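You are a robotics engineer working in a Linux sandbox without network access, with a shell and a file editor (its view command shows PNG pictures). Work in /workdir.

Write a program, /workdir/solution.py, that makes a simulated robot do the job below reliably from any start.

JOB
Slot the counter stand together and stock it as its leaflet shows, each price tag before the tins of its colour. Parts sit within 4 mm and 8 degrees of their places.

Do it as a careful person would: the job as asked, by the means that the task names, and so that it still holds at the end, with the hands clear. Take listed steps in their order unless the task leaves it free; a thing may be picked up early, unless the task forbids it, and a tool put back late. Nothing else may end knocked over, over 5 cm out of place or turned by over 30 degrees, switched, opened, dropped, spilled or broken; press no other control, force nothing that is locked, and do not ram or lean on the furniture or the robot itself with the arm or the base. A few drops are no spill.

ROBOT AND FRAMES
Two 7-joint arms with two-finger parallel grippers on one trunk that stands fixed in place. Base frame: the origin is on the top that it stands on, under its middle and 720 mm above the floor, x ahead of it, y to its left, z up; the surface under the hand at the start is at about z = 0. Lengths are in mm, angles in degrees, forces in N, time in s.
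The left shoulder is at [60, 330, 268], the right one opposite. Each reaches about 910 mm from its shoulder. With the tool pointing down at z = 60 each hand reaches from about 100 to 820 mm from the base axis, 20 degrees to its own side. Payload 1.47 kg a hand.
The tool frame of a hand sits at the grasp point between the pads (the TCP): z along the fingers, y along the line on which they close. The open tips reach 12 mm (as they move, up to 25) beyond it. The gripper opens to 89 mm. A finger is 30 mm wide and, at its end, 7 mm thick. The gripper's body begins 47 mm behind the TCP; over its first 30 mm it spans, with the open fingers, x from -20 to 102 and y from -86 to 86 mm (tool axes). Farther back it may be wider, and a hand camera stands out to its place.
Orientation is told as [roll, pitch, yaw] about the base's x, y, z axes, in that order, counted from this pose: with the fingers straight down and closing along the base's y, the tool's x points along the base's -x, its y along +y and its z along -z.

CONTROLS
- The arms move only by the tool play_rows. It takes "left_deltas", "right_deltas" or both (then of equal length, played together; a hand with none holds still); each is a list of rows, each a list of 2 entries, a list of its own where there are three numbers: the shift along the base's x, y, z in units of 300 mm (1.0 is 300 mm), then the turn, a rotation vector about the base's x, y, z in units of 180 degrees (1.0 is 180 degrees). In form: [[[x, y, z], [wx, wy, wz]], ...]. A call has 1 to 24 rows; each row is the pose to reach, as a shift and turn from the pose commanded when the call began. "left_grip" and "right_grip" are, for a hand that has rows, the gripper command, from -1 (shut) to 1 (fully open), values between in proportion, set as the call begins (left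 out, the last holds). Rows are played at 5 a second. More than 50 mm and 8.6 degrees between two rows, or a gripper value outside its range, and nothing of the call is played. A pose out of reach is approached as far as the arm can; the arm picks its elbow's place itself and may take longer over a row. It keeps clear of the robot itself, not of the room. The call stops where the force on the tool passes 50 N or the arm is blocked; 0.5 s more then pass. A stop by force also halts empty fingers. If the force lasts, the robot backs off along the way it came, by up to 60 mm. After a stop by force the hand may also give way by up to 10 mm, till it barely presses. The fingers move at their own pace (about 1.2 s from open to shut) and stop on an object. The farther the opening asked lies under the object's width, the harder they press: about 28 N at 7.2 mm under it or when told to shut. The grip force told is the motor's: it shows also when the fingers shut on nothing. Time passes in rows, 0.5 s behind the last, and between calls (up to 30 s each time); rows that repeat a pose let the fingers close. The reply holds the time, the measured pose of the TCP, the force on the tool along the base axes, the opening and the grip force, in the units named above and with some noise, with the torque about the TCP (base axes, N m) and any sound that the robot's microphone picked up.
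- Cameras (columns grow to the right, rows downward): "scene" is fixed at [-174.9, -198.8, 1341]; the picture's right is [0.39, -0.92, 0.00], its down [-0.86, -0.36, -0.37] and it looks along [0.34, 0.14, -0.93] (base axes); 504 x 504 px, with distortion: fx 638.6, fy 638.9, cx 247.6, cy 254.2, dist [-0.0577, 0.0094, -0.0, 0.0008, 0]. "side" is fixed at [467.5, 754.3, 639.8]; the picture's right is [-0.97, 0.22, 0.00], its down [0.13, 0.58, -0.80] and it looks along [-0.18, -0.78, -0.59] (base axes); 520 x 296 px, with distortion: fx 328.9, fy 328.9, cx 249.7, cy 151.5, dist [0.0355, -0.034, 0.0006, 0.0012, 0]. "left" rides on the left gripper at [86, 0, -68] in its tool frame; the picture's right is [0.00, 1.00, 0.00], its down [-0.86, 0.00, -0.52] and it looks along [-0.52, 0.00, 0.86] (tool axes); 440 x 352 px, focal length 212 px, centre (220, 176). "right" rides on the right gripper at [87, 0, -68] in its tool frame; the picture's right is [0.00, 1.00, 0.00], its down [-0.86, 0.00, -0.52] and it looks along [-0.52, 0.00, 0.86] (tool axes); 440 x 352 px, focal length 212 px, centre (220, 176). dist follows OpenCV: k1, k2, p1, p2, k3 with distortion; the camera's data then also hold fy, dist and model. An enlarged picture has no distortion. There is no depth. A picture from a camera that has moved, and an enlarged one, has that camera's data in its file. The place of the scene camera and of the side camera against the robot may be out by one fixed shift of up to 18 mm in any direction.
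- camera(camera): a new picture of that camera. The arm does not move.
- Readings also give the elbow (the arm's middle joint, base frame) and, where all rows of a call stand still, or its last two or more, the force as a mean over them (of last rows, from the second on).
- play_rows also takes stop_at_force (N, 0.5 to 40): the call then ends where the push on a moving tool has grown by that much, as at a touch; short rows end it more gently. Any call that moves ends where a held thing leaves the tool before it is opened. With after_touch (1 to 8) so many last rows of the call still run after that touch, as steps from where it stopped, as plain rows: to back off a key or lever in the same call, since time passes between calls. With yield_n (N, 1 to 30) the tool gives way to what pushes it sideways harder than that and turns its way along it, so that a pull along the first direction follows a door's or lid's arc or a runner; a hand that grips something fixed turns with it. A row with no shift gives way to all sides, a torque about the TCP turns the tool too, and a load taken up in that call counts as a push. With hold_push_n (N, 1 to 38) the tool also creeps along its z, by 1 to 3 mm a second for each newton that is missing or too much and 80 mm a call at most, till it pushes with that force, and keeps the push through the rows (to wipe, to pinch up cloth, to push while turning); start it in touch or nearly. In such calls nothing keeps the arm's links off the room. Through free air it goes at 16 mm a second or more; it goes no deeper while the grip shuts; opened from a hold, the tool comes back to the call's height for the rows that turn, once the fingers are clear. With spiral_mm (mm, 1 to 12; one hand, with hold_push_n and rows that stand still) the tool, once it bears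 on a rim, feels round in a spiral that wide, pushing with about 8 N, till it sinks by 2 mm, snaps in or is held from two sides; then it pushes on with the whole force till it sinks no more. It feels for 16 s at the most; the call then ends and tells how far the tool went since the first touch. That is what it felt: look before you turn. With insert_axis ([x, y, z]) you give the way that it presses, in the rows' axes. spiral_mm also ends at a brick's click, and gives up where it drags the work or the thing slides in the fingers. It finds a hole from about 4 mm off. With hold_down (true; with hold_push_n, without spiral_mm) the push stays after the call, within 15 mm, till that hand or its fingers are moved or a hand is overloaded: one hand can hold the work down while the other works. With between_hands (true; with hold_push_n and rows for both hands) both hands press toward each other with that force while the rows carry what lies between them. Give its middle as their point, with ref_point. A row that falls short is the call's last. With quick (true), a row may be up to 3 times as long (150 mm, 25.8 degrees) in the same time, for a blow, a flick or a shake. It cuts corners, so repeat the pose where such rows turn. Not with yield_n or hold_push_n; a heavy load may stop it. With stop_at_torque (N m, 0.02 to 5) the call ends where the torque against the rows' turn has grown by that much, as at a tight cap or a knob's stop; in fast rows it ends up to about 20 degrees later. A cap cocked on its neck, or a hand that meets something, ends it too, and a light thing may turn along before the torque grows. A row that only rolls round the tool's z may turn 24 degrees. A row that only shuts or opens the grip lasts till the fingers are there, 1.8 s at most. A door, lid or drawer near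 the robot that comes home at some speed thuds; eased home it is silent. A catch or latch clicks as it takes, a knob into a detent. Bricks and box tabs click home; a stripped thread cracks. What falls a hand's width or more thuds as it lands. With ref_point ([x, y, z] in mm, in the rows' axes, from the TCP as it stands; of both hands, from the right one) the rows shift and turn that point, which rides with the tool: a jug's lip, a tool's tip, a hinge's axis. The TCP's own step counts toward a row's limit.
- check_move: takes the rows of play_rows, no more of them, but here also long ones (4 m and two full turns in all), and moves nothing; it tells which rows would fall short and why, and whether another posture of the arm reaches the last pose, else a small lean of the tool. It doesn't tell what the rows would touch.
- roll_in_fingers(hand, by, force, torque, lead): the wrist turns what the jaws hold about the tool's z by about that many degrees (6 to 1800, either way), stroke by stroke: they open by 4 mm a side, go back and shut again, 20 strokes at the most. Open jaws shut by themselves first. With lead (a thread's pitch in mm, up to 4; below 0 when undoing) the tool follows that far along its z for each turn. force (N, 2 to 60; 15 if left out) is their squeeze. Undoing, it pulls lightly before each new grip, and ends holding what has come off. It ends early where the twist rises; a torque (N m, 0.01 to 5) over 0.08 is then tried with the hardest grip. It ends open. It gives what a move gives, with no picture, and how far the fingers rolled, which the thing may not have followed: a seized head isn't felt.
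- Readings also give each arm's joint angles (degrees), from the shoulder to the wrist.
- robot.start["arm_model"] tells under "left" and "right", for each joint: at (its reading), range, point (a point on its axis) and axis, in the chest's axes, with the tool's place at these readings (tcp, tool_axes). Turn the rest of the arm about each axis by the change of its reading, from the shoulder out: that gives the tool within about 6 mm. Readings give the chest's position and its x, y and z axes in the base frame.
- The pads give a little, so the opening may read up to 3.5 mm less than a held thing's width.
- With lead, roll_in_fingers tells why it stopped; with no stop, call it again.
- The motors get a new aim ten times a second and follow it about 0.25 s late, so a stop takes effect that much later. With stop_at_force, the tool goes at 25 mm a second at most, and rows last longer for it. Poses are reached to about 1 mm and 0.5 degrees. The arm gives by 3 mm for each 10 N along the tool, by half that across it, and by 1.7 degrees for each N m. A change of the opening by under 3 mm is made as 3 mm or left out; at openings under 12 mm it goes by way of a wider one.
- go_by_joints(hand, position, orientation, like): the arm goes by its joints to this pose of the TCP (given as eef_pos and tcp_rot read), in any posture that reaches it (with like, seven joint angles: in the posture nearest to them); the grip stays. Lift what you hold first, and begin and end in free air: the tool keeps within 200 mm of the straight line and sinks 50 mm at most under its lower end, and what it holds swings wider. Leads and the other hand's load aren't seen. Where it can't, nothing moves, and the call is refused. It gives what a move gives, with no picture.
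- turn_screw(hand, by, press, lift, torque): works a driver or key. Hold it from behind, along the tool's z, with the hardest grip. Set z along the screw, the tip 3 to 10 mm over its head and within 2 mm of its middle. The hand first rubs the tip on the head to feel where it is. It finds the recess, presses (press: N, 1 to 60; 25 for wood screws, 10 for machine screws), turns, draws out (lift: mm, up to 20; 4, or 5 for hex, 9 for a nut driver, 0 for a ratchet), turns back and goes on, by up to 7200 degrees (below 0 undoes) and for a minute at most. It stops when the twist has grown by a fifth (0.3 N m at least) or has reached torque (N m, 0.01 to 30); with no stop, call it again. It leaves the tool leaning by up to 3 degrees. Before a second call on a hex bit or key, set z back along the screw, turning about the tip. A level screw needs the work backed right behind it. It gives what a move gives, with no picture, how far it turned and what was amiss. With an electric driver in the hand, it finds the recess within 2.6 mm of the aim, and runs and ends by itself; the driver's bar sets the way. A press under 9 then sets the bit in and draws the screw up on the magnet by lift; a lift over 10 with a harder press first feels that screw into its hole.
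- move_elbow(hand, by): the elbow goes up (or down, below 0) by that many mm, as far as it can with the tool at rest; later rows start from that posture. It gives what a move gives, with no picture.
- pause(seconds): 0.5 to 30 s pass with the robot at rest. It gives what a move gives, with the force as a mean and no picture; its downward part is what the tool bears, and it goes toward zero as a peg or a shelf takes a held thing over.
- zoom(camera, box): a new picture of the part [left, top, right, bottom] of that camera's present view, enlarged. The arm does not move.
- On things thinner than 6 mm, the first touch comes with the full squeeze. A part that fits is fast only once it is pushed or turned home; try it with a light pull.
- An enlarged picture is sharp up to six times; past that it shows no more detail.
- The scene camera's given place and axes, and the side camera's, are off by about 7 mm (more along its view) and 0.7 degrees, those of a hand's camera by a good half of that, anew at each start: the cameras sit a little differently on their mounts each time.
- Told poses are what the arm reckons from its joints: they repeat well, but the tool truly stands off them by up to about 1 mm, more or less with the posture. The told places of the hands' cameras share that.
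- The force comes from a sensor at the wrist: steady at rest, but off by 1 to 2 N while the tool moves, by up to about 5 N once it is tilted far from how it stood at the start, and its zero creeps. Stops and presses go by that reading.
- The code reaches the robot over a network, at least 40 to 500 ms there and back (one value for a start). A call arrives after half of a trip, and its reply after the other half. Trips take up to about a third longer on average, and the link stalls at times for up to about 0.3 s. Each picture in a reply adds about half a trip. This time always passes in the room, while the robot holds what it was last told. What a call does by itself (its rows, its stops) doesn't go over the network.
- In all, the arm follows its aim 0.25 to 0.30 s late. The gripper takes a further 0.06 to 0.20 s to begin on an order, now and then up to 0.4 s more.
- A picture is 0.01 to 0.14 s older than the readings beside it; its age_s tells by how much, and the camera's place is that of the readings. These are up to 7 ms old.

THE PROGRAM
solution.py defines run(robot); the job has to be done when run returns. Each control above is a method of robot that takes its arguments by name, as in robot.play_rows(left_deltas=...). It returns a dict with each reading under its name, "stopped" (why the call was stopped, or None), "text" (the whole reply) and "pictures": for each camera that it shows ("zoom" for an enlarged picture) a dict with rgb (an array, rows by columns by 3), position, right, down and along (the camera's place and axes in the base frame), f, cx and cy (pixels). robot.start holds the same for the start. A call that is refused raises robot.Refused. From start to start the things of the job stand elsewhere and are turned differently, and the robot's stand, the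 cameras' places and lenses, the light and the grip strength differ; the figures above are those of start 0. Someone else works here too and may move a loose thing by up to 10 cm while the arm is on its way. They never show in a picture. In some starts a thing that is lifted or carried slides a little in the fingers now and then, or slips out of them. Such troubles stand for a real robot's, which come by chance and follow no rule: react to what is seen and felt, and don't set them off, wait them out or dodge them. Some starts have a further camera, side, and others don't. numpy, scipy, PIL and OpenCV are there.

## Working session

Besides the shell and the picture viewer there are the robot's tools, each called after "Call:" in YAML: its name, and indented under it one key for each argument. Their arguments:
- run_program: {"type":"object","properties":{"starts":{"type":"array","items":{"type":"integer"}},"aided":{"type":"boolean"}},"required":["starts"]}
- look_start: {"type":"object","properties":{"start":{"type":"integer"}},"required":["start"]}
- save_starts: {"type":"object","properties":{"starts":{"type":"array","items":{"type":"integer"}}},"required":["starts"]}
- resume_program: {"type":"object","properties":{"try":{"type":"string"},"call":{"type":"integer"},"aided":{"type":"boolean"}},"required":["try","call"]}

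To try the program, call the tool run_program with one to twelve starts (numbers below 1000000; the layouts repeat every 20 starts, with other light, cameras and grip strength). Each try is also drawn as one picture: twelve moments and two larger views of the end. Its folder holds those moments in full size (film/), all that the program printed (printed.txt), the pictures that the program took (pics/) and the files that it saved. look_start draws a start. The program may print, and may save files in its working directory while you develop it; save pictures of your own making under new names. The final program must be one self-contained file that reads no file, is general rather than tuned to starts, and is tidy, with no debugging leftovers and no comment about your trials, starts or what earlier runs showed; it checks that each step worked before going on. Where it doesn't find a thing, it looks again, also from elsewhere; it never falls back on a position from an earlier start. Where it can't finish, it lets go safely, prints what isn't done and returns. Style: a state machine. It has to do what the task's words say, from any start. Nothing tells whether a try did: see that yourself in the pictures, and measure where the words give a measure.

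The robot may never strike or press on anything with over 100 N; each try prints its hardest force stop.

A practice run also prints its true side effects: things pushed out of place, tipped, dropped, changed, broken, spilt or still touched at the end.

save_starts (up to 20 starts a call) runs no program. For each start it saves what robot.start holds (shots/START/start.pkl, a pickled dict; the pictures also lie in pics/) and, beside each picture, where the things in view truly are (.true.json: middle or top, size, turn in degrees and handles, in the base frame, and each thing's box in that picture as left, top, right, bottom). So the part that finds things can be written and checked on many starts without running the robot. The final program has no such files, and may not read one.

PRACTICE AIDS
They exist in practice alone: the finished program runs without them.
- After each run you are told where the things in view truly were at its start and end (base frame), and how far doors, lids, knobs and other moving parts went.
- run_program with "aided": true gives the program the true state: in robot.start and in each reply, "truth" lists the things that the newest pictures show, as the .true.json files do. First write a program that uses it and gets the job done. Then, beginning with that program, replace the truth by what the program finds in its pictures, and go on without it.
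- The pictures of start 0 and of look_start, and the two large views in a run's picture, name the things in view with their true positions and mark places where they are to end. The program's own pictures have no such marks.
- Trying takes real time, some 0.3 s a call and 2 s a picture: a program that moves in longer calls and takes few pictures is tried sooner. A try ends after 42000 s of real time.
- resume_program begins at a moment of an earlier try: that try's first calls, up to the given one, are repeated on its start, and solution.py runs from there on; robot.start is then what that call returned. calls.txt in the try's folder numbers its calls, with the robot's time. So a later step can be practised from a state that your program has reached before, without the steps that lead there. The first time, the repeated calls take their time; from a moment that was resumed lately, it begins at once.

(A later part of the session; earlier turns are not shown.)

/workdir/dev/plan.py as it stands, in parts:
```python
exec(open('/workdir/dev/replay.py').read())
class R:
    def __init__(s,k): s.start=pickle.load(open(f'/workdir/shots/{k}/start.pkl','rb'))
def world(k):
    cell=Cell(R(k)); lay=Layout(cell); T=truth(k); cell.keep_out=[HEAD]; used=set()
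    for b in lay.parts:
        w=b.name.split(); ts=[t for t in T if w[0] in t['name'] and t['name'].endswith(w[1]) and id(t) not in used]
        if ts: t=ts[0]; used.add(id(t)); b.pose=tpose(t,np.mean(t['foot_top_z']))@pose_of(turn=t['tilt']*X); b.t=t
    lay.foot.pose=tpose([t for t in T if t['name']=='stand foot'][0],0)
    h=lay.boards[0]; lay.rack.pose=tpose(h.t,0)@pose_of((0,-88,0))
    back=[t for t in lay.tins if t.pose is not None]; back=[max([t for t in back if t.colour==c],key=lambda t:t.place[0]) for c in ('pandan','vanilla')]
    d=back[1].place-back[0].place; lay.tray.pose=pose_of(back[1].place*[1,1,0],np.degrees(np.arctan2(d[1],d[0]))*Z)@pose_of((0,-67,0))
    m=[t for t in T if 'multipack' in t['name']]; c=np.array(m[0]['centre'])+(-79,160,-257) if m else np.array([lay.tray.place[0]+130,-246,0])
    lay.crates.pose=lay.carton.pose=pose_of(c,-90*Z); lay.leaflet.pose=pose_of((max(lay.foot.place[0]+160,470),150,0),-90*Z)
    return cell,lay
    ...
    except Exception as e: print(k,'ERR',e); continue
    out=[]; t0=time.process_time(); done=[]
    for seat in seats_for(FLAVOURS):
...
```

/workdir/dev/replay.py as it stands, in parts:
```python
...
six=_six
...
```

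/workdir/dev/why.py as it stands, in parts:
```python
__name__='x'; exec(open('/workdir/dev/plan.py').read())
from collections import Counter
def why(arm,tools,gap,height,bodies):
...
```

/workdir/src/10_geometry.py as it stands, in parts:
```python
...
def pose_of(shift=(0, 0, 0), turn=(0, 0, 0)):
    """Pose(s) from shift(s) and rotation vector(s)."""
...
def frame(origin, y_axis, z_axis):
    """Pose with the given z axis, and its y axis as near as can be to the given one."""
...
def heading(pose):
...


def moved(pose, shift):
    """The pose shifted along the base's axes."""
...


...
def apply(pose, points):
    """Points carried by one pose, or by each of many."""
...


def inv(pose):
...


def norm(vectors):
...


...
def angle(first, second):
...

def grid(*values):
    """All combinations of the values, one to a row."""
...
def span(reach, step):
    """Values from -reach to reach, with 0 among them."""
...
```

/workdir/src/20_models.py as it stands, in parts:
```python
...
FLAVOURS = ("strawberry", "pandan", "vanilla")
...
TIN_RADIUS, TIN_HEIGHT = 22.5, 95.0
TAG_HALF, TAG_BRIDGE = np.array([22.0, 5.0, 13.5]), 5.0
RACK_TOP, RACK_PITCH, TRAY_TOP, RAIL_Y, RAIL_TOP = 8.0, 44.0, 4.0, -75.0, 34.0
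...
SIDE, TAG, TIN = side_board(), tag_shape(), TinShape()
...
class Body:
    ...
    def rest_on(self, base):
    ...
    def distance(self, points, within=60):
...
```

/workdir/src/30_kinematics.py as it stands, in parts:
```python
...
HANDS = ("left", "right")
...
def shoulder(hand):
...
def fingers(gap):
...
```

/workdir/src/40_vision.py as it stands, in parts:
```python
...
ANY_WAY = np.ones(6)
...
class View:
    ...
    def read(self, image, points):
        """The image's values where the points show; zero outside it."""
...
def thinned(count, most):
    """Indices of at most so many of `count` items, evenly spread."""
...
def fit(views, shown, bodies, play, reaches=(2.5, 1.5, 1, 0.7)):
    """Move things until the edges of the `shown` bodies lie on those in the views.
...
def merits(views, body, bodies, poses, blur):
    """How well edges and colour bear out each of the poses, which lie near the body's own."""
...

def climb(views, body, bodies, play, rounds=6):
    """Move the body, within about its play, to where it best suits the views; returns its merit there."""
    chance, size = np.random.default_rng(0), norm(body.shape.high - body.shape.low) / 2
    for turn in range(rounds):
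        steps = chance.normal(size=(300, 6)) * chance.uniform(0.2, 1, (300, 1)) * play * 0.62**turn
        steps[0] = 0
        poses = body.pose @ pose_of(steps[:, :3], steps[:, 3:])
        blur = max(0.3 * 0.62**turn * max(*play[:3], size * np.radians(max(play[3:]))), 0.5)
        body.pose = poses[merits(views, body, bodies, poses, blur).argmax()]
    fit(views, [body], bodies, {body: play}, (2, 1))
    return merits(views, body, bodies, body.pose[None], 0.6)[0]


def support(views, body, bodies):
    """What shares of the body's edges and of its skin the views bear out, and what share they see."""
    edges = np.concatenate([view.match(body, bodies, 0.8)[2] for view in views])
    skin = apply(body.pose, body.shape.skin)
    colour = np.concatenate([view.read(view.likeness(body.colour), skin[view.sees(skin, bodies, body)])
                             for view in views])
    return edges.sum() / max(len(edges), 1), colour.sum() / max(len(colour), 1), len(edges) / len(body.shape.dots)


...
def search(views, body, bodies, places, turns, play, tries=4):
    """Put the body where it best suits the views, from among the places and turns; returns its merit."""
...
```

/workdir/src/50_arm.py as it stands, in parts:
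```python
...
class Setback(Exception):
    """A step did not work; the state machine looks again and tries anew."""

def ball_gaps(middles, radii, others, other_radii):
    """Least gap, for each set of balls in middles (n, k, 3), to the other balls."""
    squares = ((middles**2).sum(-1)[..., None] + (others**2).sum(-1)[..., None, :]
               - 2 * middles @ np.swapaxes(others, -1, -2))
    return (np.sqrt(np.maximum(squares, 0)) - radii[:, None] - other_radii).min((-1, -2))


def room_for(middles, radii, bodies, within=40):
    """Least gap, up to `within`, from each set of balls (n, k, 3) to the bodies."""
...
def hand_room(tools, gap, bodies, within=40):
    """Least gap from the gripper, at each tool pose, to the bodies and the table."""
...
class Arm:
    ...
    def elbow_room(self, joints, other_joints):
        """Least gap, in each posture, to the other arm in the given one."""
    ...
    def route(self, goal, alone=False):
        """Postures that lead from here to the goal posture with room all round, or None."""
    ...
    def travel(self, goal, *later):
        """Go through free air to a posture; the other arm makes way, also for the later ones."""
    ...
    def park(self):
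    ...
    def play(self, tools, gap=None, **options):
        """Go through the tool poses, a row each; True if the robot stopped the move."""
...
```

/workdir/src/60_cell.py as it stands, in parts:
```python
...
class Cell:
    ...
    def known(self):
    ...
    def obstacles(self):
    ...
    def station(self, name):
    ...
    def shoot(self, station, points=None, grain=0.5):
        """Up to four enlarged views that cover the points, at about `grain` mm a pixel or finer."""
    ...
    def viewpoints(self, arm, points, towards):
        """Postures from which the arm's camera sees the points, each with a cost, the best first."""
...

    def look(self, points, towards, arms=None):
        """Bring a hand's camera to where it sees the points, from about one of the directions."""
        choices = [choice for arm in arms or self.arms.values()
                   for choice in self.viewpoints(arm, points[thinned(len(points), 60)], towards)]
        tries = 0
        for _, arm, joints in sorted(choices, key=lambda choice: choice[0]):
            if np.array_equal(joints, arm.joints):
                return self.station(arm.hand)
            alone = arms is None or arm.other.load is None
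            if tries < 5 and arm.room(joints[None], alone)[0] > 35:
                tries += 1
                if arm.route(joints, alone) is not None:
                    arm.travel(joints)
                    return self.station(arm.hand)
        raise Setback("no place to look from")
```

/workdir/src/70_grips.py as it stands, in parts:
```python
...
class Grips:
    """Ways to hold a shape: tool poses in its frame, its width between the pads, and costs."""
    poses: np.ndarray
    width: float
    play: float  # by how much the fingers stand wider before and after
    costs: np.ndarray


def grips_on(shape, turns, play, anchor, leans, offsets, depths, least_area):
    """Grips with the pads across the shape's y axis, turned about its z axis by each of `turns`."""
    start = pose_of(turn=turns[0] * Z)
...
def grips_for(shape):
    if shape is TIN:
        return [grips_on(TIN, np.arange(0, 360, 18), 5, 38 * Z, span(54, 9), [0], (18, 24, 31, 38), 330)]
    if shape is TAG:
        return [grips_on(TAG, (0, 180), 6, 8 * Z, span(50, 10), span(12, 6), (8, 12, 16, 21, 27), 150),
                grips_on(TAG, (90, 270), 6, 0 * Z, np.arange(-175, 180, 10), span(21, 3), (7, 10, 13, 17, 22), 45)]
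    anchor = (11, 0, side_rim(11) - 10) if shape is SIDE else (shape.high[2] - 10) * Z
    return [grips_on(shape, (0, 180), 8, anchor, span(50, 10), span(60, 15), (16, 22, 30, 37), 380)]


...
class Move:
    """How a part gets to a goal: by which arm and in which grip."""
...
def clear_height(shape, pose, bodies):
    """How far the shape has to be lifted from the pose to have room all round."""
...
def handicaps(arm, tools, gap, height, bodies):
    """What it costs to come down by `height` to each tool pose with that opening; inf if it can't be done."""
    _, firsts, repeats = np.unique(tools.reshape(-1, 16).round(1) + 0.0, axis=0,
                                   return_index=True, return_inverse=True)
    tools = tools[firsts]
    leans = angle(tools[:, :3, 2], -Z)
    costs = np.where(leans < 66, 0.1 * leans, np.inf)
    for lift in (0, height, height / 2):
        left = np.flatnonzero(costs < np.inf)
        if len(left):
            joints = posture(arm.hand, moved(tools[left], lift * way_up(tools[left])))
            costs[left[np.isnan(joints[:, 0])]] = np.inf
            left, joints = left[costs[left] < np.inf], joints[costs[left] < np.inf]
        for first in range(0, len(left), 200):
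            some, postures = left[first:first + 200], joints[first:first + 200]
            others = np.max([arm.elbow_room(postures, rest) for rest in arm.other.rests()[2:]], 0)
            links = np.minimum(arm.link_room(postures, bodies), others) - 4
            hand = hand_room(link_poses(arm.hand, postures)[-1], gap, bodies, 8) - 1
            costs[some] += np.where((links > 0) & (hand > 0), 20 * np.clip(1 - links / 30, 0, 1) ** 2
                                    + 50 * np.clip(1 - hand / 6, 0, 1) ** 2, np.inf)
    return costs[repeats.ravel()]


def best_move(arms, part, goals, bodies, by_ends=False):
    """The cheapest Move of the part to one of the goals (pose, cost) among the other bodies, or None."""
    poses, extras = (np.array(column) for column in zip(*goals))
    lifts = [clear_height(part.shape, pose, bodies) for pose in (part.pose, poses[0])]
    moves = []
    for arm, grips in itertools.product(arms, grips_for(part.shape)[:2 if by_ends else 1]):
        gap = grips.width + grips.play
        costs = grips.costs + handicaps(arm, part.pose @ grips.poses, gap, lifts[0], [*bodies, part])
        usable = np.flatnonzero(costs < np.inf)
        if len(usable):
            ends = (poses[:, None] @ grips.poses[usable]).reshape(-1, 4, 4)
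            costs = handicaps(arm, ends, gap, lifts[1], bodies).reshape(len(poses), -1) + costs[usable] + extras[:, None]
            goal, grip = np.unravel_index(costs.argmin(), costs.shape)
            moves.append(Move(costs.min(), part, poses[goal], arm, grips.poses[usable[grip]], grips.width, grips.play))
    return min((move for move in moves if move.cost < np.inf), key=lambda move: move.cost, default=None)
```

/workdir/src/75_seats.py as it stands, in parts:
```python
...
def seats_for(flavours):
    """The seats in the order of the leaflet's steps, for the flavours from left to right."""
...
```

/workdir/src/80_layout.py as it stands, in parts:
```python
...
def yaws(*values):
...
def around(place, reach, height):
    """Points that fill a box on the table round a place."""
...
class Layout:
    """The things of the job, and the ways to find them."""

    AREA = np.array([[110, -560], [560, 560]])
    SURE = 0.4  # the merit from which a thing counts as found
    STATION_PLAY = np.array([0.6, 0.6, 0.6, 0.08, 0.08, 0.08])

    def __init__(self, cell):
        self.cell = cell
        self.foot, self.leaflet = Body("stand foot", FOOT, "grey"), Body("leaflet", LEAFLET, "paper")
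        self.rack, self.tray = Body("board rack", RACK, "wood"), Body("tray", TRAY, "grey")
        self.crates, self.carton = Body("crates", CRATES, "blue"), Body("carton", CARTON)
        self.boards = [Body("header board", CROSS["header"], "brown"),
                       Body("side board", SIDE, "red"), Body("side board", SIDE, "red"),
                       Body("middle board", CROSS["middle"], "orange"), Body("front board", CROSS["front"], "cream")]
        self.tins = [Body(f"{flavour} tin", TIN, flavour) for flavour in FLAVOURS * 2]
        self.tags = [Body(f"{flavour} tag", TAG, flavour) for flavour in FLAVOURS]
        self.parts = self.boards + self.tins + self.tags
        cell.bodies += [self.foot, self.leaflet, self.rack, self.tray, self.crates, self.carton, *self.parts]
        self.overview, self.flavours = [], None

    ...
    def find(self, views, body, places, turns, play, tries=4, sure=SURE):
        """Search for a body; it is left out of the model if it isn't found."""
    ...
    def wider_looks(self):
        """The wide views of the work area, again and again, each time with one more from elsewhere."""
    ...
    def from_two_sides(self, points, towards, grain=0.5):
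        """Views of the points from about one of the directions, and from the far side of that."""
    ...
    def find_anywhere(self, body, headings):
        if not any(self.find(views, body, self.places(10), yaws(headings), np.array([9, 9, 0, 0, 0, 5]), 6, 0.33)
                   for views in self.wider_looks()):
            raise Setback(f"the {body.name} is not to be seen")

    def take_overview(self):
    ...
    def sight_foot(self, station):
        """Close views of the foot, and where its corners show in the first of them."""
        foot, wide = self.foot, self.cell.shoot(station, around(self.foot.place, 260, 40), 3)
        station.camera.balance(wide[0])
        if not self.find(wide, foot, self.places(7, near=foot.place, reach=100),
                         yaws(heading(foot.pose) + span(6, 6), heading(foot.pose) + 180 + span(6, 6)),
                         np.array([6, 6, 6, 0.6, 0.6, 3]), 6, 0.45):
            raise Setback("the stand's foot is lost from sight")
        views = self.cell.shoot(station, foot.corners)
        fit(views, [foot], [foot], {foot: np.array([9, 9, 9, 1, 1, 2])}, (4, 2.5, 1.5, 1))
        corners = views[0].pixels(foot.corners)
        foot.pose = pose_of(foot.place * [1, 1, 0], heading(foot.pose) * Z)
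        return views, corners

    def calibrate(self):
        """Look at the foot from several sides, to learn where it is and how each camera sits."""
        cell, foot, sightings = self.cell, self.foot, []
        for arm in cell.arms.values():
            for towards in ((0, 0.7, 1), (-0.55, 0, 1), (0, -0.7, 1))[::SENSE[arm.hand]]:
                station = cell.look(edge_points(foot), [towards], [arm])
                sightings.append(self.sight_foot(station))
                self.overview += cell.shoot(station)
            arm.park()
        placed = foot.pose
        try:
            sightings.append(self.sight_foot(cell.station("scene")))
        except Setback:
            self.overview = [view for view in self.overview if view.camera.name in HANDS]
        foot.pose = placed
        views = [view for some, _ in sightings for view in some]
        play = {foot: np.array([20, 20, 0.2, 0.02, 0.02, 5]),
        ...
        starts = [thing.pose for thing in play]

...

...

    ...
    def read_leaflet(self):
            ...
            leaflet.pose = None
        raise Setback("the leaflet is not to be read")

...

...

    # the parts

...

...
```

View /workdir/my/m.png

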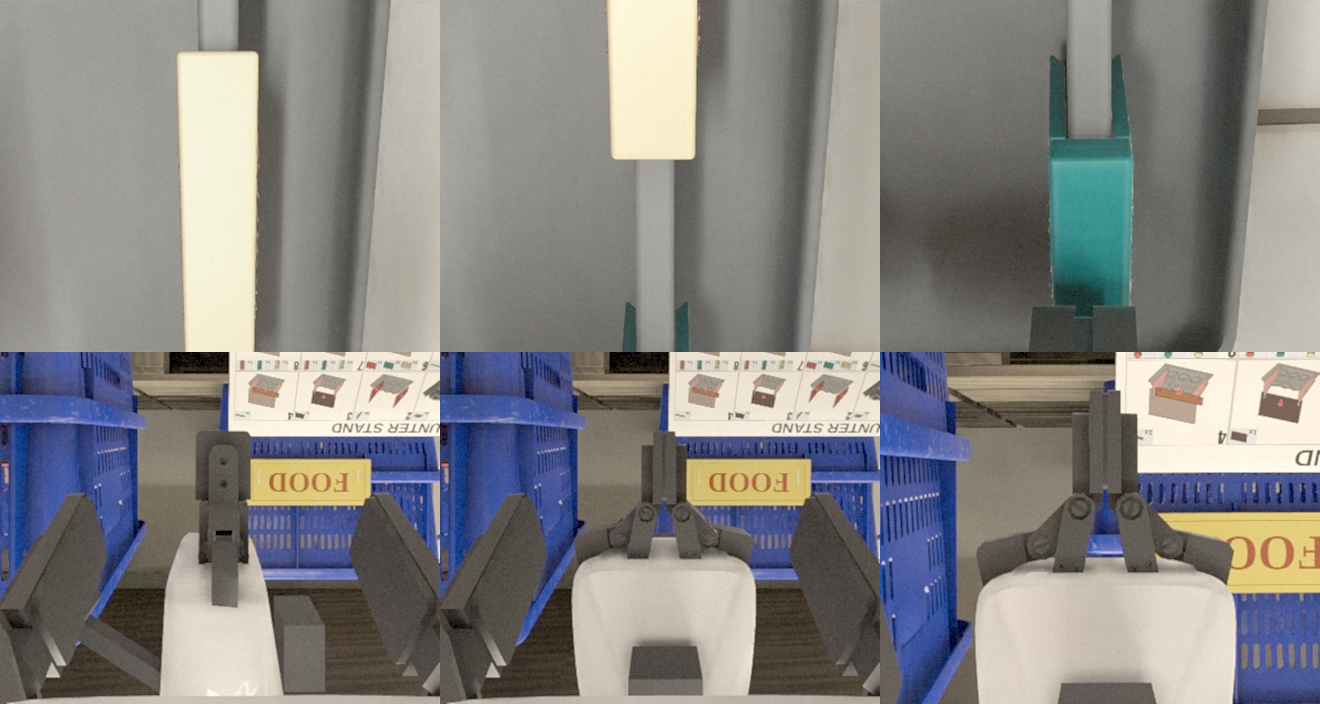

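```bash
cd /workdir && python3 - <<'E'
p='src/70_grips.py'; s=open(p).read()
s=s.replace("np.arange(0, 360, 18), 5, 38 * Z","np.arange(0, 360, 18), 4, 38 * Z")
s=s.replace("+ 50 * np.clip(1 - hand / 6, 0, 1) ** 2","+ 35 * np.clip(1 - hand / 5, 0, 1) ** 2")
s=s.replace("0.1 * leans, np.inf)","0.2 * leans, np.inf)")
a=s.index('def best_move')
s=s[:a]+'''def best_move(arms, part, goals, bodies, by_ends=False):
    """The cheapest Move of the part to one of the goals (pose, cost) among the other bodies, or None."""
    best = Move(np.inf, *[None] * 6)
    for arm, grips in itertools.product(arms if goals else (), grips_for(part.shape)[:2 if by_ends else 1]):
        poses, extras = (np.array(column) for column in zip(*goals))
        gap, lifts = grips.width + grips.play, [clear_height(part.shape, pose, bodies) for pose in (part.pose, poses[0])]
        picks = grips.costs + handicaps(arm, part.pose @ grips.poses, gap, lifts[0], [*bodies, part])
        bounds = (extras[:, None] + picks).ravel()
        for pairs in np.array_split(np.argsort(bounds), len(bounds) // 400 + 1):
            pairs = pairs[bounds[pairs] < best.cost]
            if not len(pairs):
                break
            ends, holds = poses[pairs // len(picks)], grips.poses[pairs % len(picks)]
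            costs = bounds[pairs] + handicaps(arm, ends @ holds, gap, lifts[1], bodies)
            if costs.min() < best.cost:
                best = Move(costs.min(), part, ends[costs.argmin()], arm, holds[costs.argmin()], grips.width, grips.play)
    return best if best.arm else None


'''
open(p,'w').write(s)

p='src/40_vision.py'; s=open(p).read()
a=s.index('def climb'); b=s.index('def support')
s=s[:a]+'''def climb(views, body, bodies, play, rounds=6):
    """Move the body, within about its play, to where it best suits the views; returns its merit there."""
    chance, size = np.random.default_rng(0), norm(body.shape.high - body.shape.low) / 2
    start, state = body.pose, np.zeros(6)
    for turn in range(rounds):
        states = state + chance.normal(size=(300, 6)) * np.linspace(0, 1, 300)[:, None] ** 0.6 * 0.62**turn
        poses = start @ pose_of(*np.split(states * play, 2, axis=1))
        blur = max(0.3 * 0.62**turn * max(*play[:3], size * np.radians(max(play[3:]))), 0.5)
        best = (merits(views, body, bodies, poses, blur) - 0.002 * (states**2) @ (play > 0)).argmax()
        body.pose, state = poses[best], states[best]
    fit(views, [body], bodies, {body: play / 2}, (2, 1))
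    return merits(views, body, bodies, body.pose[None], 0.6)[0]


'''+s[b:]
open(p,'w').write(s)

p='src/60_cell.py'; s=open(p).read()
a=s.index('    def look(')
s=s[:a]+'''    def look(self, points, towards, arms=None, busy=None):
        """Bring a hand's camera to where it sees the points, from about one of the directions.

        With `busy`, the other arm stays where it is and keeps room for these postures.
        """
        choices = [choice for arm in arms or self.arms.values()
                   for choice in self.viewpoints(arm, points[thinned(len(points), 60)], towards)]
        tries = 0
        for _, arm, joints in sorted(choices, key=lambda choice: choice[0]):
            if busy is not None and arm.other.elbow_room(busy, joints).min() < 35:
                continue
            if np.array_equal(joints, arm.joints):
                return self.station(arm.hand)
            if tries < 5 and arm.room(joints[None], busy is None)[0] > 35:
                tries += 1
                if arm.route(joints, busy is None) is not None:
                    arm.travel(joints)
                    return self.station(arm.hand)
        raise Unseen("no place to look from")


'''
open(p,'w').write(s)
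p='src/50_arm.py'; s=open(p).read()
s=s.replace('''def ball_gaps(''','''class Unseen(Setback):
    """Something could not be brought into view."""


def ball_gaps(''',1)
open(p,'w').write(s)

p='src/80_layout.py'; s=open(p).read()
a=s.index('    # the parts')
s=s[:a]+'''    # loose parts

    def find_in_rack(self, views, board):
        places = apply(self.rack.pose, grid(span(120, 6), span(100, 3), [RACK_TOP + board.shape.high[2]]))
        turns = yaws(*(heading(self.rack.pose) + span(4, 2) + way for way in (0, 180)[:1 + (board.shape is SIDE)]))
        return self.find(views, board, places, turns, np.array([5, 2.5, 0.5, 2, 0.3, 1.5]))

    def find_part(self, views, part, near=None, reach=0):
        """Search for a part round a place, or all over the work area."""
        if part in self.boards:
            return self.find_in_rack(views, part)
        if part in self.tins:
            return self.find(views, part, self.places(6, [TIN_HEIGHT / 2 + 2], near, reach), yaws([-90]),
                             np.array([5, 5, 2, 0.5, 0.5, 0]))
        turns = (yaws(np.arange(0, 180, 15))[:, None] @ pose_of(turn=np.outer((0, 45, 90, -45), X))).reshape(-1, 4, 4)
        return self.find(views, part, self.places(5, (6, 15, 25), near, reach), turns, np.array([4, 4, 4, 20, 8, 10]), 8)

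    def find_boards(self):
        views = self.from_two_sides(apply(self.rack.pose, grid((-130, 130), (-100, 100), (8, 130))),
                                    [(-0.15, 0.45, 1), (-0.15, -0.45, 1)])
        for board in self.boards:
            self.find_part(views, board)
        climb(views, self.rack, self.cell.known(), np.array([6, 6, 0, 0, 0, 2]))

    def find_goods(self):
        for views in self.wider_looks():
            found = [tin.place for tin in self.tins if self.find_part(views, tin)]
            if len(found) > 2:
                break
        else:
            raise Unseen("the tins are not to be seen")
        middle = np.mean(found, 0) * [1, 1, 0] - 30 * X
        views = self.from_two_sides(middle + grid((-130, 110), (-140, 170), (12, 60)), [(0, 0.4, 1), (0, -0.4, 1)])
        views += [view for view in self.overview if view.camera.name == "scene"]
        for tin in self.tins:
            if tin.pose is None or not self.confirm(views, tin, np.array([3, 3, 2, 0.3, 0.3, 0])):
                self.find_part(views, tin, middle, 230)
        if not self.find(views, self.tray, self.places(8, near=middle, reach=80), yaws(np.arange(0, 360, 6)),
                         np.array([8, 8, 0, 0, 0, 4]), 6, 0.3):
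            raise Unseen("the tray is not to be seen")
        for tag in self.tags:
            self.find_part(views, tag, self.tray.place, 230)

    def lose(self, part):
        """Take a part out of the model, and remember where to look for it."""
        self.last_seen[part] = part.place
        part.base = None
        part.pose = None

    def confirm(self, views, part, play):
        """Fit a part to the views; it counts as lost if they don't show it about where it should be."""
        start = part.pose
        if climb(views, part, self.cell.known(), play) > self.SURE:
            return True
        part.pose = start
        self.lose(part)
        return False

    def seek(self, part):
        """Look for a lost part where it was last seen, and then all over the work area."""
        near = self.last_seen.get(part, (self.rack if part in self.boards else self.tray).place)
        views = self.from_two_sides(around(near, 120, 70), [(-0.3, 0.4, 1), (-0.3, -0.4, 1)])
        if self.find_part(views, part, near, 160):
            return
        for arm in self.cell.arms.values():
            arm.park()
        self.take_overview()
        if not any(self.find_part(views, part) for views in self.wider_looks()):
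            raise Unseen(f"the {part.name} is not to be seen")

    def study_tag(self, tag):
        """Look closely at a tag's ends, to learn just how it lies and which of its edges is the open one."""
        cell, views = self.cell, []
        points = apply(tag.pose, 1.3 * TAG.corners)
        for end in (-1, 1):
            face = apply(tag.pose, grid([end * (TAG_HALF[0] + 1)], (-4, 4), span(12, 6)))
            views += cell.shoot(cell.look(face, [0.7 * end * tag.pose[:3, 0] + Z]), points)
        start, results = tag.pose, []
        for turn in (0, 180):
            tag.pose = start @ pose_of(turn=turn * X)
            climb(views, tag, cell.known(), np.array([4, 4, 5, 8, 4, 4]))
            fit(views, [tag], cell.known(), {tag: 3 * ANY_WAY, **{view.station: self.STATION_PLAY for view in views}})
            results.append((merits(views, tag, cell.known(), tag.pose[None], 0.3)[0] + 0.03 * tag.pose[2, 2], tag.pose))
        tag.pose = max(results, key=lambda result: result[0])[1]
        return self.confirm(views, tag, 0.3 * ANY_WAY)

    # the stand

    def built(self):
        return [self.foot] + [part for part in self.parts if part.base is self.foot]

    def follow_foot(self, views):
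        """Make sure where the stand is; it may have been moved."""
        foot, bodies = self.foot, self.cell.known()
        foot.pose = start = pose_of(foot.place * [1, 1, 0], heading(foot.pose) * Z)
        if climb(views, foot, bodies, np.array([2, 2, 0.5, 0, 0, 0.5])) < self.SURE:
            places = self.places(6, near=start[:3, 3], reach=110)
            if search(views, foot, bodies, places, yaws(heading(start) + span(40, 5)),
                      np.array([5, 5, 0, 0, 0, 3])) < self.SURE:
                foot.pose = start
                raise Unseen("the stand is not where it was")

    def gauge(self, views, part, play):
        """Measure a part against the stand, in the frame of the first view; returns the part's merit."""
        foot, bodies = self.foot, self.cell.known()
        frames = {foot: np.array([3, 3, 1, 0.1, 0.1, 0.6]),
                  **{view.station: 3 * self.STATION_PLAY for view in views if view.station is not views[0].station}}
        fit(views, self.built(), bodies, frames, (4, 2.5, 1.5))
        climb(views, part, bodies, play)
        fit(views, [*self.built(), part], bodies, {**frames, part: play / 2}, (1.5, 1, 0.7))
        return merits(views, part, bodies, part.pose[None], 0.6)[0]


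'''
s=s.replace("self.overview, self.flavours = [], None","self.overview, self.flavours, self.last_seen = [], None, {}")
s=s.replace('raise Setback(f"the {body.name} is not','raise Unseen(f"the {body.name} is not').replace('raise Setback("the leaflet','raise Unseen("the leaflet').replace('''raise Setback("the stand's foot is lost''','''raise Unseen("the stand's foot is lost''').replace("except Setback:","except Unseen:")
s=s.replace("SURE = 0.4 ","SURE = 0.42 ")
open(p,'w').write(s)
E
cat > src/85_planner.py <<'E'
# ----------------------------------------------------------------- planner

class Planner:
    """Chooses the next move: a part into its seat, or else whatever makes that possible."""

    SLIDE = 108  # how far a board can be slid along its row of the rack and still stand

    def __init__(self, cell, layout):
        self.cell, self.layout = cell, layout

    def move_to(self, part, goals, without=(), by_ends=False):
        bodies = [body for body in self.cell.obstacles() if body is not part and body not in without]
        return best_move(self.cell.arms.values(), part, goals, bodies, by_ends)

    def spare_goals(self, part, tilts=(0,)):
        """Poses on the bare table with room all round, each with a cost."""
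        places = grid(np.arange(130, 500, 15), np.arange(-540, 200, 15), [30])
        others = [body for body in self.cell.known() if body is not part]
        room = np.min([room_for(places[:, None] + np.outer((-25, 10, 60), Z), 0, others, 100)]
                      + [norm((places - shoulder(hand))[:, :2]) - 140 for hand in HANDS], 0)
        costs = np.where(room > 45, 0.05 * norm(places - part.place) + 0.5 * (100 - room)
                         + 0.3 * np.maximum(250 - norm(places - self.layout.foot.place), 0), np.inf)
        goals = []
        while len(goals) < 70 * len(tilts) and costs.min() < np.inf:
            place = places[costs.argmin()]
            for tilt, turn in itertools.product(tilts, span(180, 18)[1:]):
                pose = pose_of(place, (heading(part.pose) + turn) * Z) @ pose_of(turn=tilt * X)
                goals.append((moved(pose, -apply(pose, part.shape.corners)[:, 2].min() * Z),
                              costs.min() + 0.05 * abs(turn) + 2 * abs(tilt)))
            costs[norm(places - place) < 90] = np.inf
        return goals

    def advance(self, part, seat, without=()):
        """A move into the seat, or one that sets an ill-placed tag down where it can be taken better."""
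        goals = [(self.layout.foot.pose @ pose, cost) for pose, cost in seat.poses(part.shape)]
        move = self.move_to(part, goals, without)
        if move:
            move.seat = seat
        elif part.shape is TAG:
            move = self.move_to(part, self.spare_goals(part, (0, 90, -90)), without, by_ends=True)
        return move

    def clear_way(self, part, seat):
        """A move that takes away a neighbour which leaves the gripper no room at the part."""
        loose = [other for other in self.layout.parts
                 if other is not part and other.base is None and other.pose is not None]
        near = sorted((other.distance(part.corners, 90).min(), index) for index, other in enumerate(loose))
        blockers = [loose[index] for distance, index in near if distance < 90]
        if not self.advance(part, seat, blockers):
            return None
        for other in blockers[::-1]:
            fewer = [blocker for blocker in blockers if blocker is not other]
            if fewer and self.advance(part, seat, fewer):
                blockers = fewer
        moves = (self.slide(blocker, part, seat) if blocker in self.layout.boards
                 else self.move_to(blocker, self.spare_goals(blocker), by_ends=True) for blocker in blockers)
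        return next(filter(None, moves), None)

    def slide(self, board, part, seat):
        """The move along its row of the rack by which a board best makes room for a part."""
        start, rack, options = board.pose, self.layout.rack.pose, []
        for end in (-self.SLIDE, self.SLIDE):
            goal = moved(start, (end - apply(inv(rack), board.place)[0]) * rack[:3, 0])
            others = [body for body in self.cell.known() if body not in (board, self.layout.rack)]
            if room_for(apply(goal, board.shape.feelers)[None], 0, others)[0] > 20:
                move = self.move_to(board, [(goal, 0)])
                board.pose = goal
                after = self.advance(part, seat)
                board.pose = start
                if move and after:
                    move.cost, move.slides = move.cost + after.cost, True
                    options.append(move)
        return min(options, key=lambda move: move.cost, default=None)

    def next_move(self, seat):
        parts = [part for part in self.layout.parts if part.name == seat.name and part.base is None]
        moves = list(filter(None, (self.advance(part, seat) for part in parts)))
        move = (min(moves, key=lambda move: move.cost, default=None)
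                or next(filter(None, (self.clear_way(part, seat) for part in parts)), None))
        if move is None:
            raise Setback(f"there is no way to take the {seat.name}")
        return move


E
python3 - <<'E'
p='/workdir/src/70_grips.py'; s=open(p).read()
s=s.replace('''    width: float
    play: float


def way_up''','''    width: float
    play: float
    seat: "Seat" = None  # none where the part is only put aside
    slides: bool = False  # whether it stays in its row of the rack


def way_up''')
open(p,'w').write(s)
p='/workdir/dev/plan.py'; s=open(p).read()
a=s.index("    out=[]; t0=")
s=s[:a]+'''    out=[]; t0=time.process_time(); pl=Planner(cell,lay)
    for seat in seats_for(FLAVOURS):
        for p in lay.parts:
            if p.own_pose is None: p.pose=pose_of((2000,0,0))
        for n in range(6):
            try: m=pl.next_move(seat)
            except Setback: m=None; break
            l=angle((m.part.pose@m.grip)[:3,2],-Z); l2=angle((m.goal@m.grip)[:3,2],-Z); m.part.pose=m.goal; t='%s%d/%d'%(m.arm.hand[0],m.cost,l)
            if m.seat: out.append(t); m.part.rest_on(lay.foot); break
            out.append('[%s %s/%d>%d,%d,%d]'%(m.part.name[:3]+m.part.name[-4:],t,l2,*m.goal[:3,3]))
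        if not (m and m.seat): out.append('NONE:'+seat.name); p=[p for p in lay.parts if p.name==seat.name and p.base is None][0]; p.pose=lay.foot.pose@seat.pose; p.rest_on(lay.foot)
    print(k,'yaw %d'%heading(lay.foot.pose),' '.join(out),'cpu %d'%(time.process_time()-t0),flush=True)
'''
open(p,'w').write(s)
E
export OMP_NUM_THREADS=1 OPENBLAS_NUM_THREADS=1; timeout 570 python3 dev/plan.py 0 1 2 3 4 5 6 7 8 9 > my/p1.txt 2>&1 & timeout 570 python3 dev/plan.py 10 11 12 13 14 15 16 17 18 19 > my/p2.txt 2>&1; wait; cat my/p1.txt my/p2.txt
```

```text
0 yaw -88 l32/0 [heaoard l96/0/0>404,395,85] l64/0 l32/0 r35/0 r48/9 r71/39 r57/29 [str tin r68/0/0>280,-495,47] l39/9 r57/8 r80/8 r79/0 r59/8 l80/8 l80/8 cpu 22
1 yaw 172 r32/0 [heaoard l96/0/0>403,398,85] r64/0 l32/0 r35/0 r53/9 r67/29 [pan tag l57/4/4>490,-150,13] l42/0 [str tin r68/0/0>280,-510,47] l41/9 r57/8 r80/8 r79/0 r64/8 r80/0 l82/8 cpu 25
2 yaw -29 l35/9 [heaoard l82/0/0>352,292,85] l50/0 r32/0 l75/19 l89/29 [str tin r71/0/0>265,-465,47] r68/29 r82/19 l31/0 r63/8 r80/8 l79/0 r60/8 l81/0 l80/8 cpu 24
3 yaw 13 r32/0 [heaoard l96/0/0>403,348,85] r64/0 l32/0 r35/0 r41/0 r57/29 r93/19 [van tag l259/4/4>490,-180,5] [van tag l250/4/4>490,-180,5] [van tag l250/4/4>490,-180,5] [van tag l250/4/4>490,-180,5] [van tag l250/4/4>490,-180,5] [van tag l250/4/4>490,-180,5] NONE:vanilla tag l57/8 r80/8 l79/0 r64/8 r80/0 r86/8 cpu 35
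4 yaw 15 r32/0 [heaoard l82/0/0>403,182,85] l50/0 r32/0 r35/0 r53/9 r107/50 [pan tag r145/34/55>490,-150,13] l43/9 [str tin r68/0/0>280,-510,47] l41/9 r57/8 r80/8 l79/0 r64/8 l81/8 l82/8 cpu 25
5 yaw 150 r32/0 [heaoard l82/0/0>410,99,85] l50/0 r32/0 l35/0 r41/0 r57/29 [van tin l67/0/0>490,-225,47] l67/9 [pan tin r82/8/8>130,-540,47] r79/29 r57/8 l80/8 l79/0 r57/8 r80/8 r81/8 cpu 25
6 yaw -15 r32/0 [heaoard l96/0/0>403,398,85] r64/0 l32/0 r35/0 r53/9 r73/39 r75/19 [str tin r68/0/0>280,-495,47] l37/9 r60/8 l79/0 r79/0 r62/8 r80/8 l80/8 cpu 26
7 yaw -91 r32/0 [heaoard l96/0/0>403,348,85] l64/0 l32/0 r35/0 r41/0 r72/29 r57/29 [pan tin r65/8/8>265,-540,47] [str tin l76/0/0>130,-105,47] [van tag l107/4/4>130,90,13] l29/0 r57/8 r79/0 l79/0 r58/8 r80/8 l80/8 cpu 38
8 yaw -98 l32/0 [heaoard l102/0/0>403,298,85] l70/9 l32/0 r35/0 r41/0 NONE:strawberry tag [pan tag l76/5/34>130,90,13] r29/0 [str tin r80/8/8>130,-540,47] [van tag r104/29/29>130,90,13] l29/0 r58/8 r79/0 l79/0 r57/8 r82/8 r82/8 cpu 24
9 yaw 78 l32/0 [heaoard l80/0/0>408,215,85] l48/0 l32/0 r45/9 r61/9 r67/29 [van tin r72/0/0>280,-510,47] l29/0 r68/29 l58/8 r80/8 r79/0 r64/8 r80/0 l82/8 cpu 27
10 yaw -180 r32/0 [heaoard l96/0/0>403,398,85] r64/0 l32/0 r35/0 r53/9 [str tin r68/0/0>280,-510,47] [str tag l60/14/14>130,-105,13] l29/0 [van tin l74/0/0>130,-105,47] [pan tag l277/4/4>130,105,5] [pan tag r252/4/4>130,105,5] [pan tag r252/4/4>130,105,5] [pan tag r252/4/4>130,105,5] [pan tag r252/4/4>130,105,5] NONE:pandan tag [pan tin r72/0/0>160,-540,47] [van tag l63/14/14>130,105,13] r29/0 r57/8 r79/0 r79/0 r64/8 r80/8 l82/8 cpu 49
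11 yaw 92 r35/0 [heaoard l96/0/0>359,431,85] l64/0 l32/0 r79/9 l107/39 [str tag r131/39/40>220,-510,13] r47/9 [pan tag r277/21/4>220,-510,5] [pan tag r252/4/4>220,-510,5] [pan tag r252/4/4>220,-510,5] [pan tag r252/4/4>220,-510,5] [pan tag r252/4/4>220,-510,5] [pan tag r252/4/4>220,-510,5] NONE:pandan tag [van tin r73/8/8>235,-510,47] r106/39 l64/8 l80/8 r79/0 l67/17 l84/8 l80/8 cpu 24
12 yaw -1 l32/0 [heaoard l96/0/0>413,380,85] l64/0 l32/0 r35/0 r55/9 r102/50 [van tin r72/0/0>280,-495,47] l29/0 r57/29 r58/8 l79/0 r79/0 l57/0 r80/8 l80/8 cpu 31
13 yaw -147 l32/0 [heaoard l79/0/0>405,287,85] l46/0 l32/0 l45/9 l63/19 [pan tin r64/0/0>295,-405,47] l37/9 [van tin r87/8/8>220,-480,47] r29/0 r79/19 l57/8 r80/8 r80/8 r58/8 r80/0 r80/8 cpu 34
14 yaw -84 l32/0 [heaoard l96/0/0>413,414,85] l64/0 l32/0 r35/0 r69/9 NONE:strawberry tag [van tin r72/0/0>265,-510,47] l29/0 r56/19 l57/8 r80/8 r79/0 r64/8 r80/0 l82/8 cpu 25
15 yaw 174 r32/0 [heaoard l96/0/0>403,398,85] r64/0 l32/0 r35/0 r53/9 r67/29 [van tin r72/0/0>280,-510,47] l29/0 [str tin l75/0/0>490,-150,47] l41/9 l59/8 r80/8 r79/0 r64/8 r80/0 l82/8 cpu 25
16 yaw 104 l32/0 [heaoard l96/0/0>403,448,85] r64/0 l32/0 r35/0 r76/9 [pan tin r64/0/0>280,-450,47] [str tag l75/14/14>130,-75,13] l29/0 r121/50 [str tin r75/0/0>190,-525,47] l29/0 r64/8 r79/0 l79/0 r57/0 l80/8 l82/8 cpu 31
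17 yaw -94 r32/0 [heaoard l96/0/0>403,398,85] r64/0 l32/0 r35/0 r53/9 r79/39 r57/29 [van tin r72/0/0>280,-510,47] [van tag l277/4/4>130,-90,5] [van tag l264/4/4>130,-90,5] [van tag l264/4/4>130,-90,5] [van tag l264/4/4>130,-90,5] [van tag l264/4/4>130,-90,5] NONE:vanilla tag r58/8 r80/8 r79/0 l57/0 r80/8 l80/8 cpu 32
18 yaw -1 l35/0 [heaoard l96/0/0>416,395,85] r64/0 l32/0 r35/0 r58/9 r106/50 [pan tag l63/6/4>490,-150,13] l32/0 [str tin r68/0/0>280,-510,47] l41/9 r57/8 r80/8 r79/0 r64/8 r80/8 l82/8 cpu 25
19 yaw -92 r32/0 [heaoard l96/0/0>403,398,85] r64/0 l32/0 r35/0 r53/9 r86/39 l35/0 r62/29 r58/8 r70/8 l79/0 l57/0 r82/8 l80/8 cpu 19
```

```bash
cd /workdir && sed -i "s/@pose_of(turn=t\['tilt'\]\*X)/@pose_of(turn=t['tilt']*X*(-1 if (k,b.colour) in FLIP else 1))/; s/^class R:/FLIP={(14,'strawberry'),(8,'strawberry')}\nclass R:/" dev/plan.py && sed -i 's/^k,n=int/if len(sys.argv)<3: raise SystemExit\nk,n=int/' dev/why.py && cat > dev/t9.py <<'E'
try: exec(open('/workdir/dev/why.py').read())
except SystemExit: pass
cell,lay=world(3); p=lay.tags[2]; print(six(p.pose)); g=grips_for(TAG)[1]; print(len(g.poses))
tools=p.pose@g.poses; l1=angle(tools[:,:3,2],-Z); l2=angle(g.poses[:,:3,2],-Z); ok=(l1<60)&(l2<60); print(ok.sum())
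r=hand_room(tools[ok],50,[],8); r2=hand_room(pose_of(13.5*Z)@g.poses[ok],50,[],8); print(np.sort(np.minimum(r,r2))[-30:]); print(hand_room(tools[ok][:3],50,[p],8))
pl=Planner(cell,lay); m=pl.move_to(p,pl.spare_goals(p),by_ends=True); print(m and m.cost)
for k in (8,14):
    cell,lay=world(k); p=lay.tags[0]; print(p.t, [ (b.name,b.distance(apply(p.pose,TAG.feelers)).min().round(1)) for b in (lay.tray,)],six(inv(lay.tray.pose)@p.pose))
E
python3 dev/t9.py
```

```text
Traceback (most recent call last):
  File "/workdir/dev/t9.py", line 1, in <module>
    try: exec(open('/workdir/dev/why.py').read())
         ~~~~^^^^^^^^^^^^^^^^^^^^^^^^^^^^^^^^^^^^
  File "<string>", line 1, in <module>
  File "<string>", line 1, in <module>
  File "<string>", line 2, in <module>
  File "<string>", line 4, in <module>
  File "/workdir/src/70_grips.py", line 46, in <module>
    @dataclass
     ^^^^^^^^^
AttributeError: 'NoneType' object has no attribute '__dict__'. Did you mean: '__dir__'?
```

```bash
cd /workdir && mv src/75_seats.py src/65_seats.py && sed -i 's/seat: "Seat" = None/seat: Seat = None/' src/70_grips.py && python3 dev/t9.py
```

```text
[ 295. -188.    5.   90.    0. -178.]
4352
354
[-2.59 -2.59 -2.52 -2.45 -2.45 -2.45 -2.35 -2.12 -2.11 -2.06 -1.45 -1.38 -1.37 -1.32 -0.63 -0.47 -0.47 -0.47 -0.45 -0.4  -0.33 -0.33  0.27  0.34  1.07  1.09  1.66  1.67
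  1.99  2.8 ]
[-39.82 -41.54 -43.84]
124.89109509716127
{'name': 'strawberry price tag', 'centre': [203.0, -442.0, 24.0], 'size': [44.0, 10.0, 27.0], 'yaw': 114.0, 'tilt': 5, 'foot_top_z': [9.0, 39.0], 'box': [204, 256, 210, 276]} [('tray', np.float64(-0.1))] [  62.  -92.   24.   -5.    0. -156.]
{'name': 'strawberry price tag', 'centre': [205.0, -329.0, 17.0], 'size': [44.0, 10.0, 27.0], 'yaw': -90.0, 'tilt': 44, 'foot_top_z': [4.0, 30.0], 'box': [254, 98, 261, 108]} [('tray', np.float64(-2.3))] [ 49. -90.  17. -44.   0.   0.]
```

```bash
cd /workdir && python3 - <<'E'
p='src/70_grips.py'; s=open(p).read()
s=s.replace('''        return [grips_on(TAG, (0, 180), 6, 8 * Z, span(50, 10), span(12, 6), (8, 12, 16, 21, 27), 150),
                grips_on(TAG, (90, 270), 6, 0 * Z, np.arange(-175, 180, 10), span(21, 3), (7, 10, 13, 17, 22), 45)]''',
'''        leans = np.r_[span(60, 7.5), 112.5 + span(37.5, 12.5), span(37.5, 12.5) - 112.5]
        return [grips_on(TAG, (0, 180), 6, 8 * Z, span(50, 10), span(30, 6), (8, 12, 16, 21, 27), 110),
                grips_on(TAG, (90, 270), 6, 0 * Z, leans, span(20, 4), np.arange(7, 23, 1.5), 45)]''')
s=s.replace('''    costs = np.where(leans < 66, 0.2 * leans, np.inf)
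''','''    lowest = apply(tools, fingers(round(gap)).corners)[..., 2].min(-1)
    costs = np.where((leans < MOST_LEAN) & (lowest > 1.5), 0.2 * leans, np.inf)
''')
s=s.replace('''        picks = grips.costs + handicaps(arm, part.pose @ grips.poses, gap, lifts[0], [*bodies, part])
''','''        picks = np.full(len(grips.costs), np.inf)
        apt = np.flatnonzero(angle(poses[:, None, 2, :3], -grips.poses[:, :3, 2]).min(0) < MOST_LEAN)
        picks[apt] = grips.costs[apt] + handicaps(arm, part.pose @ grips.poses[apt], gap, lifts[0], [*bodies, part])
''')
s=s.replace('''@dataclass
class Grips:''','''MOST_LEAN = 66


@dataclass
class Grips:''')
open(p,'w').write(s)
p='src/85_planner.py'; s=open(p).read()
s=s.replace('''            move = self.move_to(part, self.spare_goals(part, (0, 90, -90)), without, by_ends=True)
''','''            move = (self.move_to(part, self.spare_goals(part), without, by_ends=True)
                    or self.move_to(part, self.lying_goals(part), without, by_ends=True))
''').replace(" + 2 * abs(tilt)))","))")
s=s.replace('''    def advance(self''','''    def lying_goals(self, tag):
        """Spare poses, flat on the table, from which a leaning gripper can stand the tag up."""
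        goals = self.spare_goals(tag, (90, -90))
        bodies = [body for body in self.cell.obstacles() if body is not tag]
        tools = np.reshape([frame(pose[:3, 3], end * pose[:3, 0], -Z - pose[:3, 2]) @ pose_of(-40 * Z)
                            for end in (-1, 1) for pose, _ in goals], (-1, 4, 4))
        later = np.reshape([handicaps(arm, tools, 50, 55, bodies) for arm in self.cell.arms.values()], (4, -1))
        return [(pose, cost + more) for (pose, cost), more in zip(goals, later.min(0)) if more < np.inf]

    def advance(self''')
open(p,'w').write(s)
E
sed -i 's/if m.seat: out.append(t);/if m.seat: out.append(t if "tag" in seat.name else "");/' dev/plan.py
export OMP_NUM_THREADS=1 OPENBLAS_NUM_THREADS=1; timeout 570 python3 dev/plan.py 3 8 10 > my/p1.txt 2>&1 & timeout 570 python3 dev/plan.py 11 14 17 > my/p2.txt 2>&1; wait; cat my/p1.txt my/p2.txt | tr -s ' '
```

```text
3 yaw 13 [heaoard l96/0/0>403,348,85] r53/29 r77/19 [van tag l90/2/2>490,-180,5] [van tag l107/44/45>490,-180,13] l26/0 cpu 22
8 yaw -98 [heaoard l102/0/0>403,298,85] r81/20 [pan tag l77/8/37>130,90,13] r26/0 [str tin r80/8/8>130,-540,47] [van tag r96/29/29>130,90,13] l26/0 cpu 28
10 yaw -180 [heaoard l96/0/0>403,398,85] [str tin r68/0/0>280,-510,47] [str tag l60/14/14>130,-105,13] l26/0 [van tin l74/0/0>130,-105,47] [pan tag l118/10/9>130,105,5] [pan tag r101/59/29>130,105,13] r26/0 [pan tin r72/0/0>160,-540,47] [van tag l64/14/14>130,105,13] r26/0 cpu 53
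11 yaw 92 [heaoard l96/0/0>359,431,85] r141/39 [pan tag r109/15/9>220,-510,5] [pan tag r131/44/45>310,-510,13] r52/29 [van tin r73/8/8>235,-510,47] r101/39 cpu 26
14 yaw -84 [heaoard l96/0/0>413,414,85] [str tin r69/8/8>265,-510,47] [pan tin r74/0/0>160,-540,47] [str tag l108/21/22>130,-105,13] l26/0 [van tin r79/0/0>130,-105,47] l26/0 r52/19 cpu 54
17 yaw -94 [heaoard l96/0/0>403,398,85] r74/39 r53/29 [van tin r72/0/0>280,-510,47] [van tag r103/2/2>130,-90,5] [van tag l91/2/2>130,-90,5] [van tag l91/2/2>130,-90,5] [van tag l91/2/2>130,-90,5] [van tag l91/2/2>130,-90,5] NONE:vanilla tag cpu 26
```

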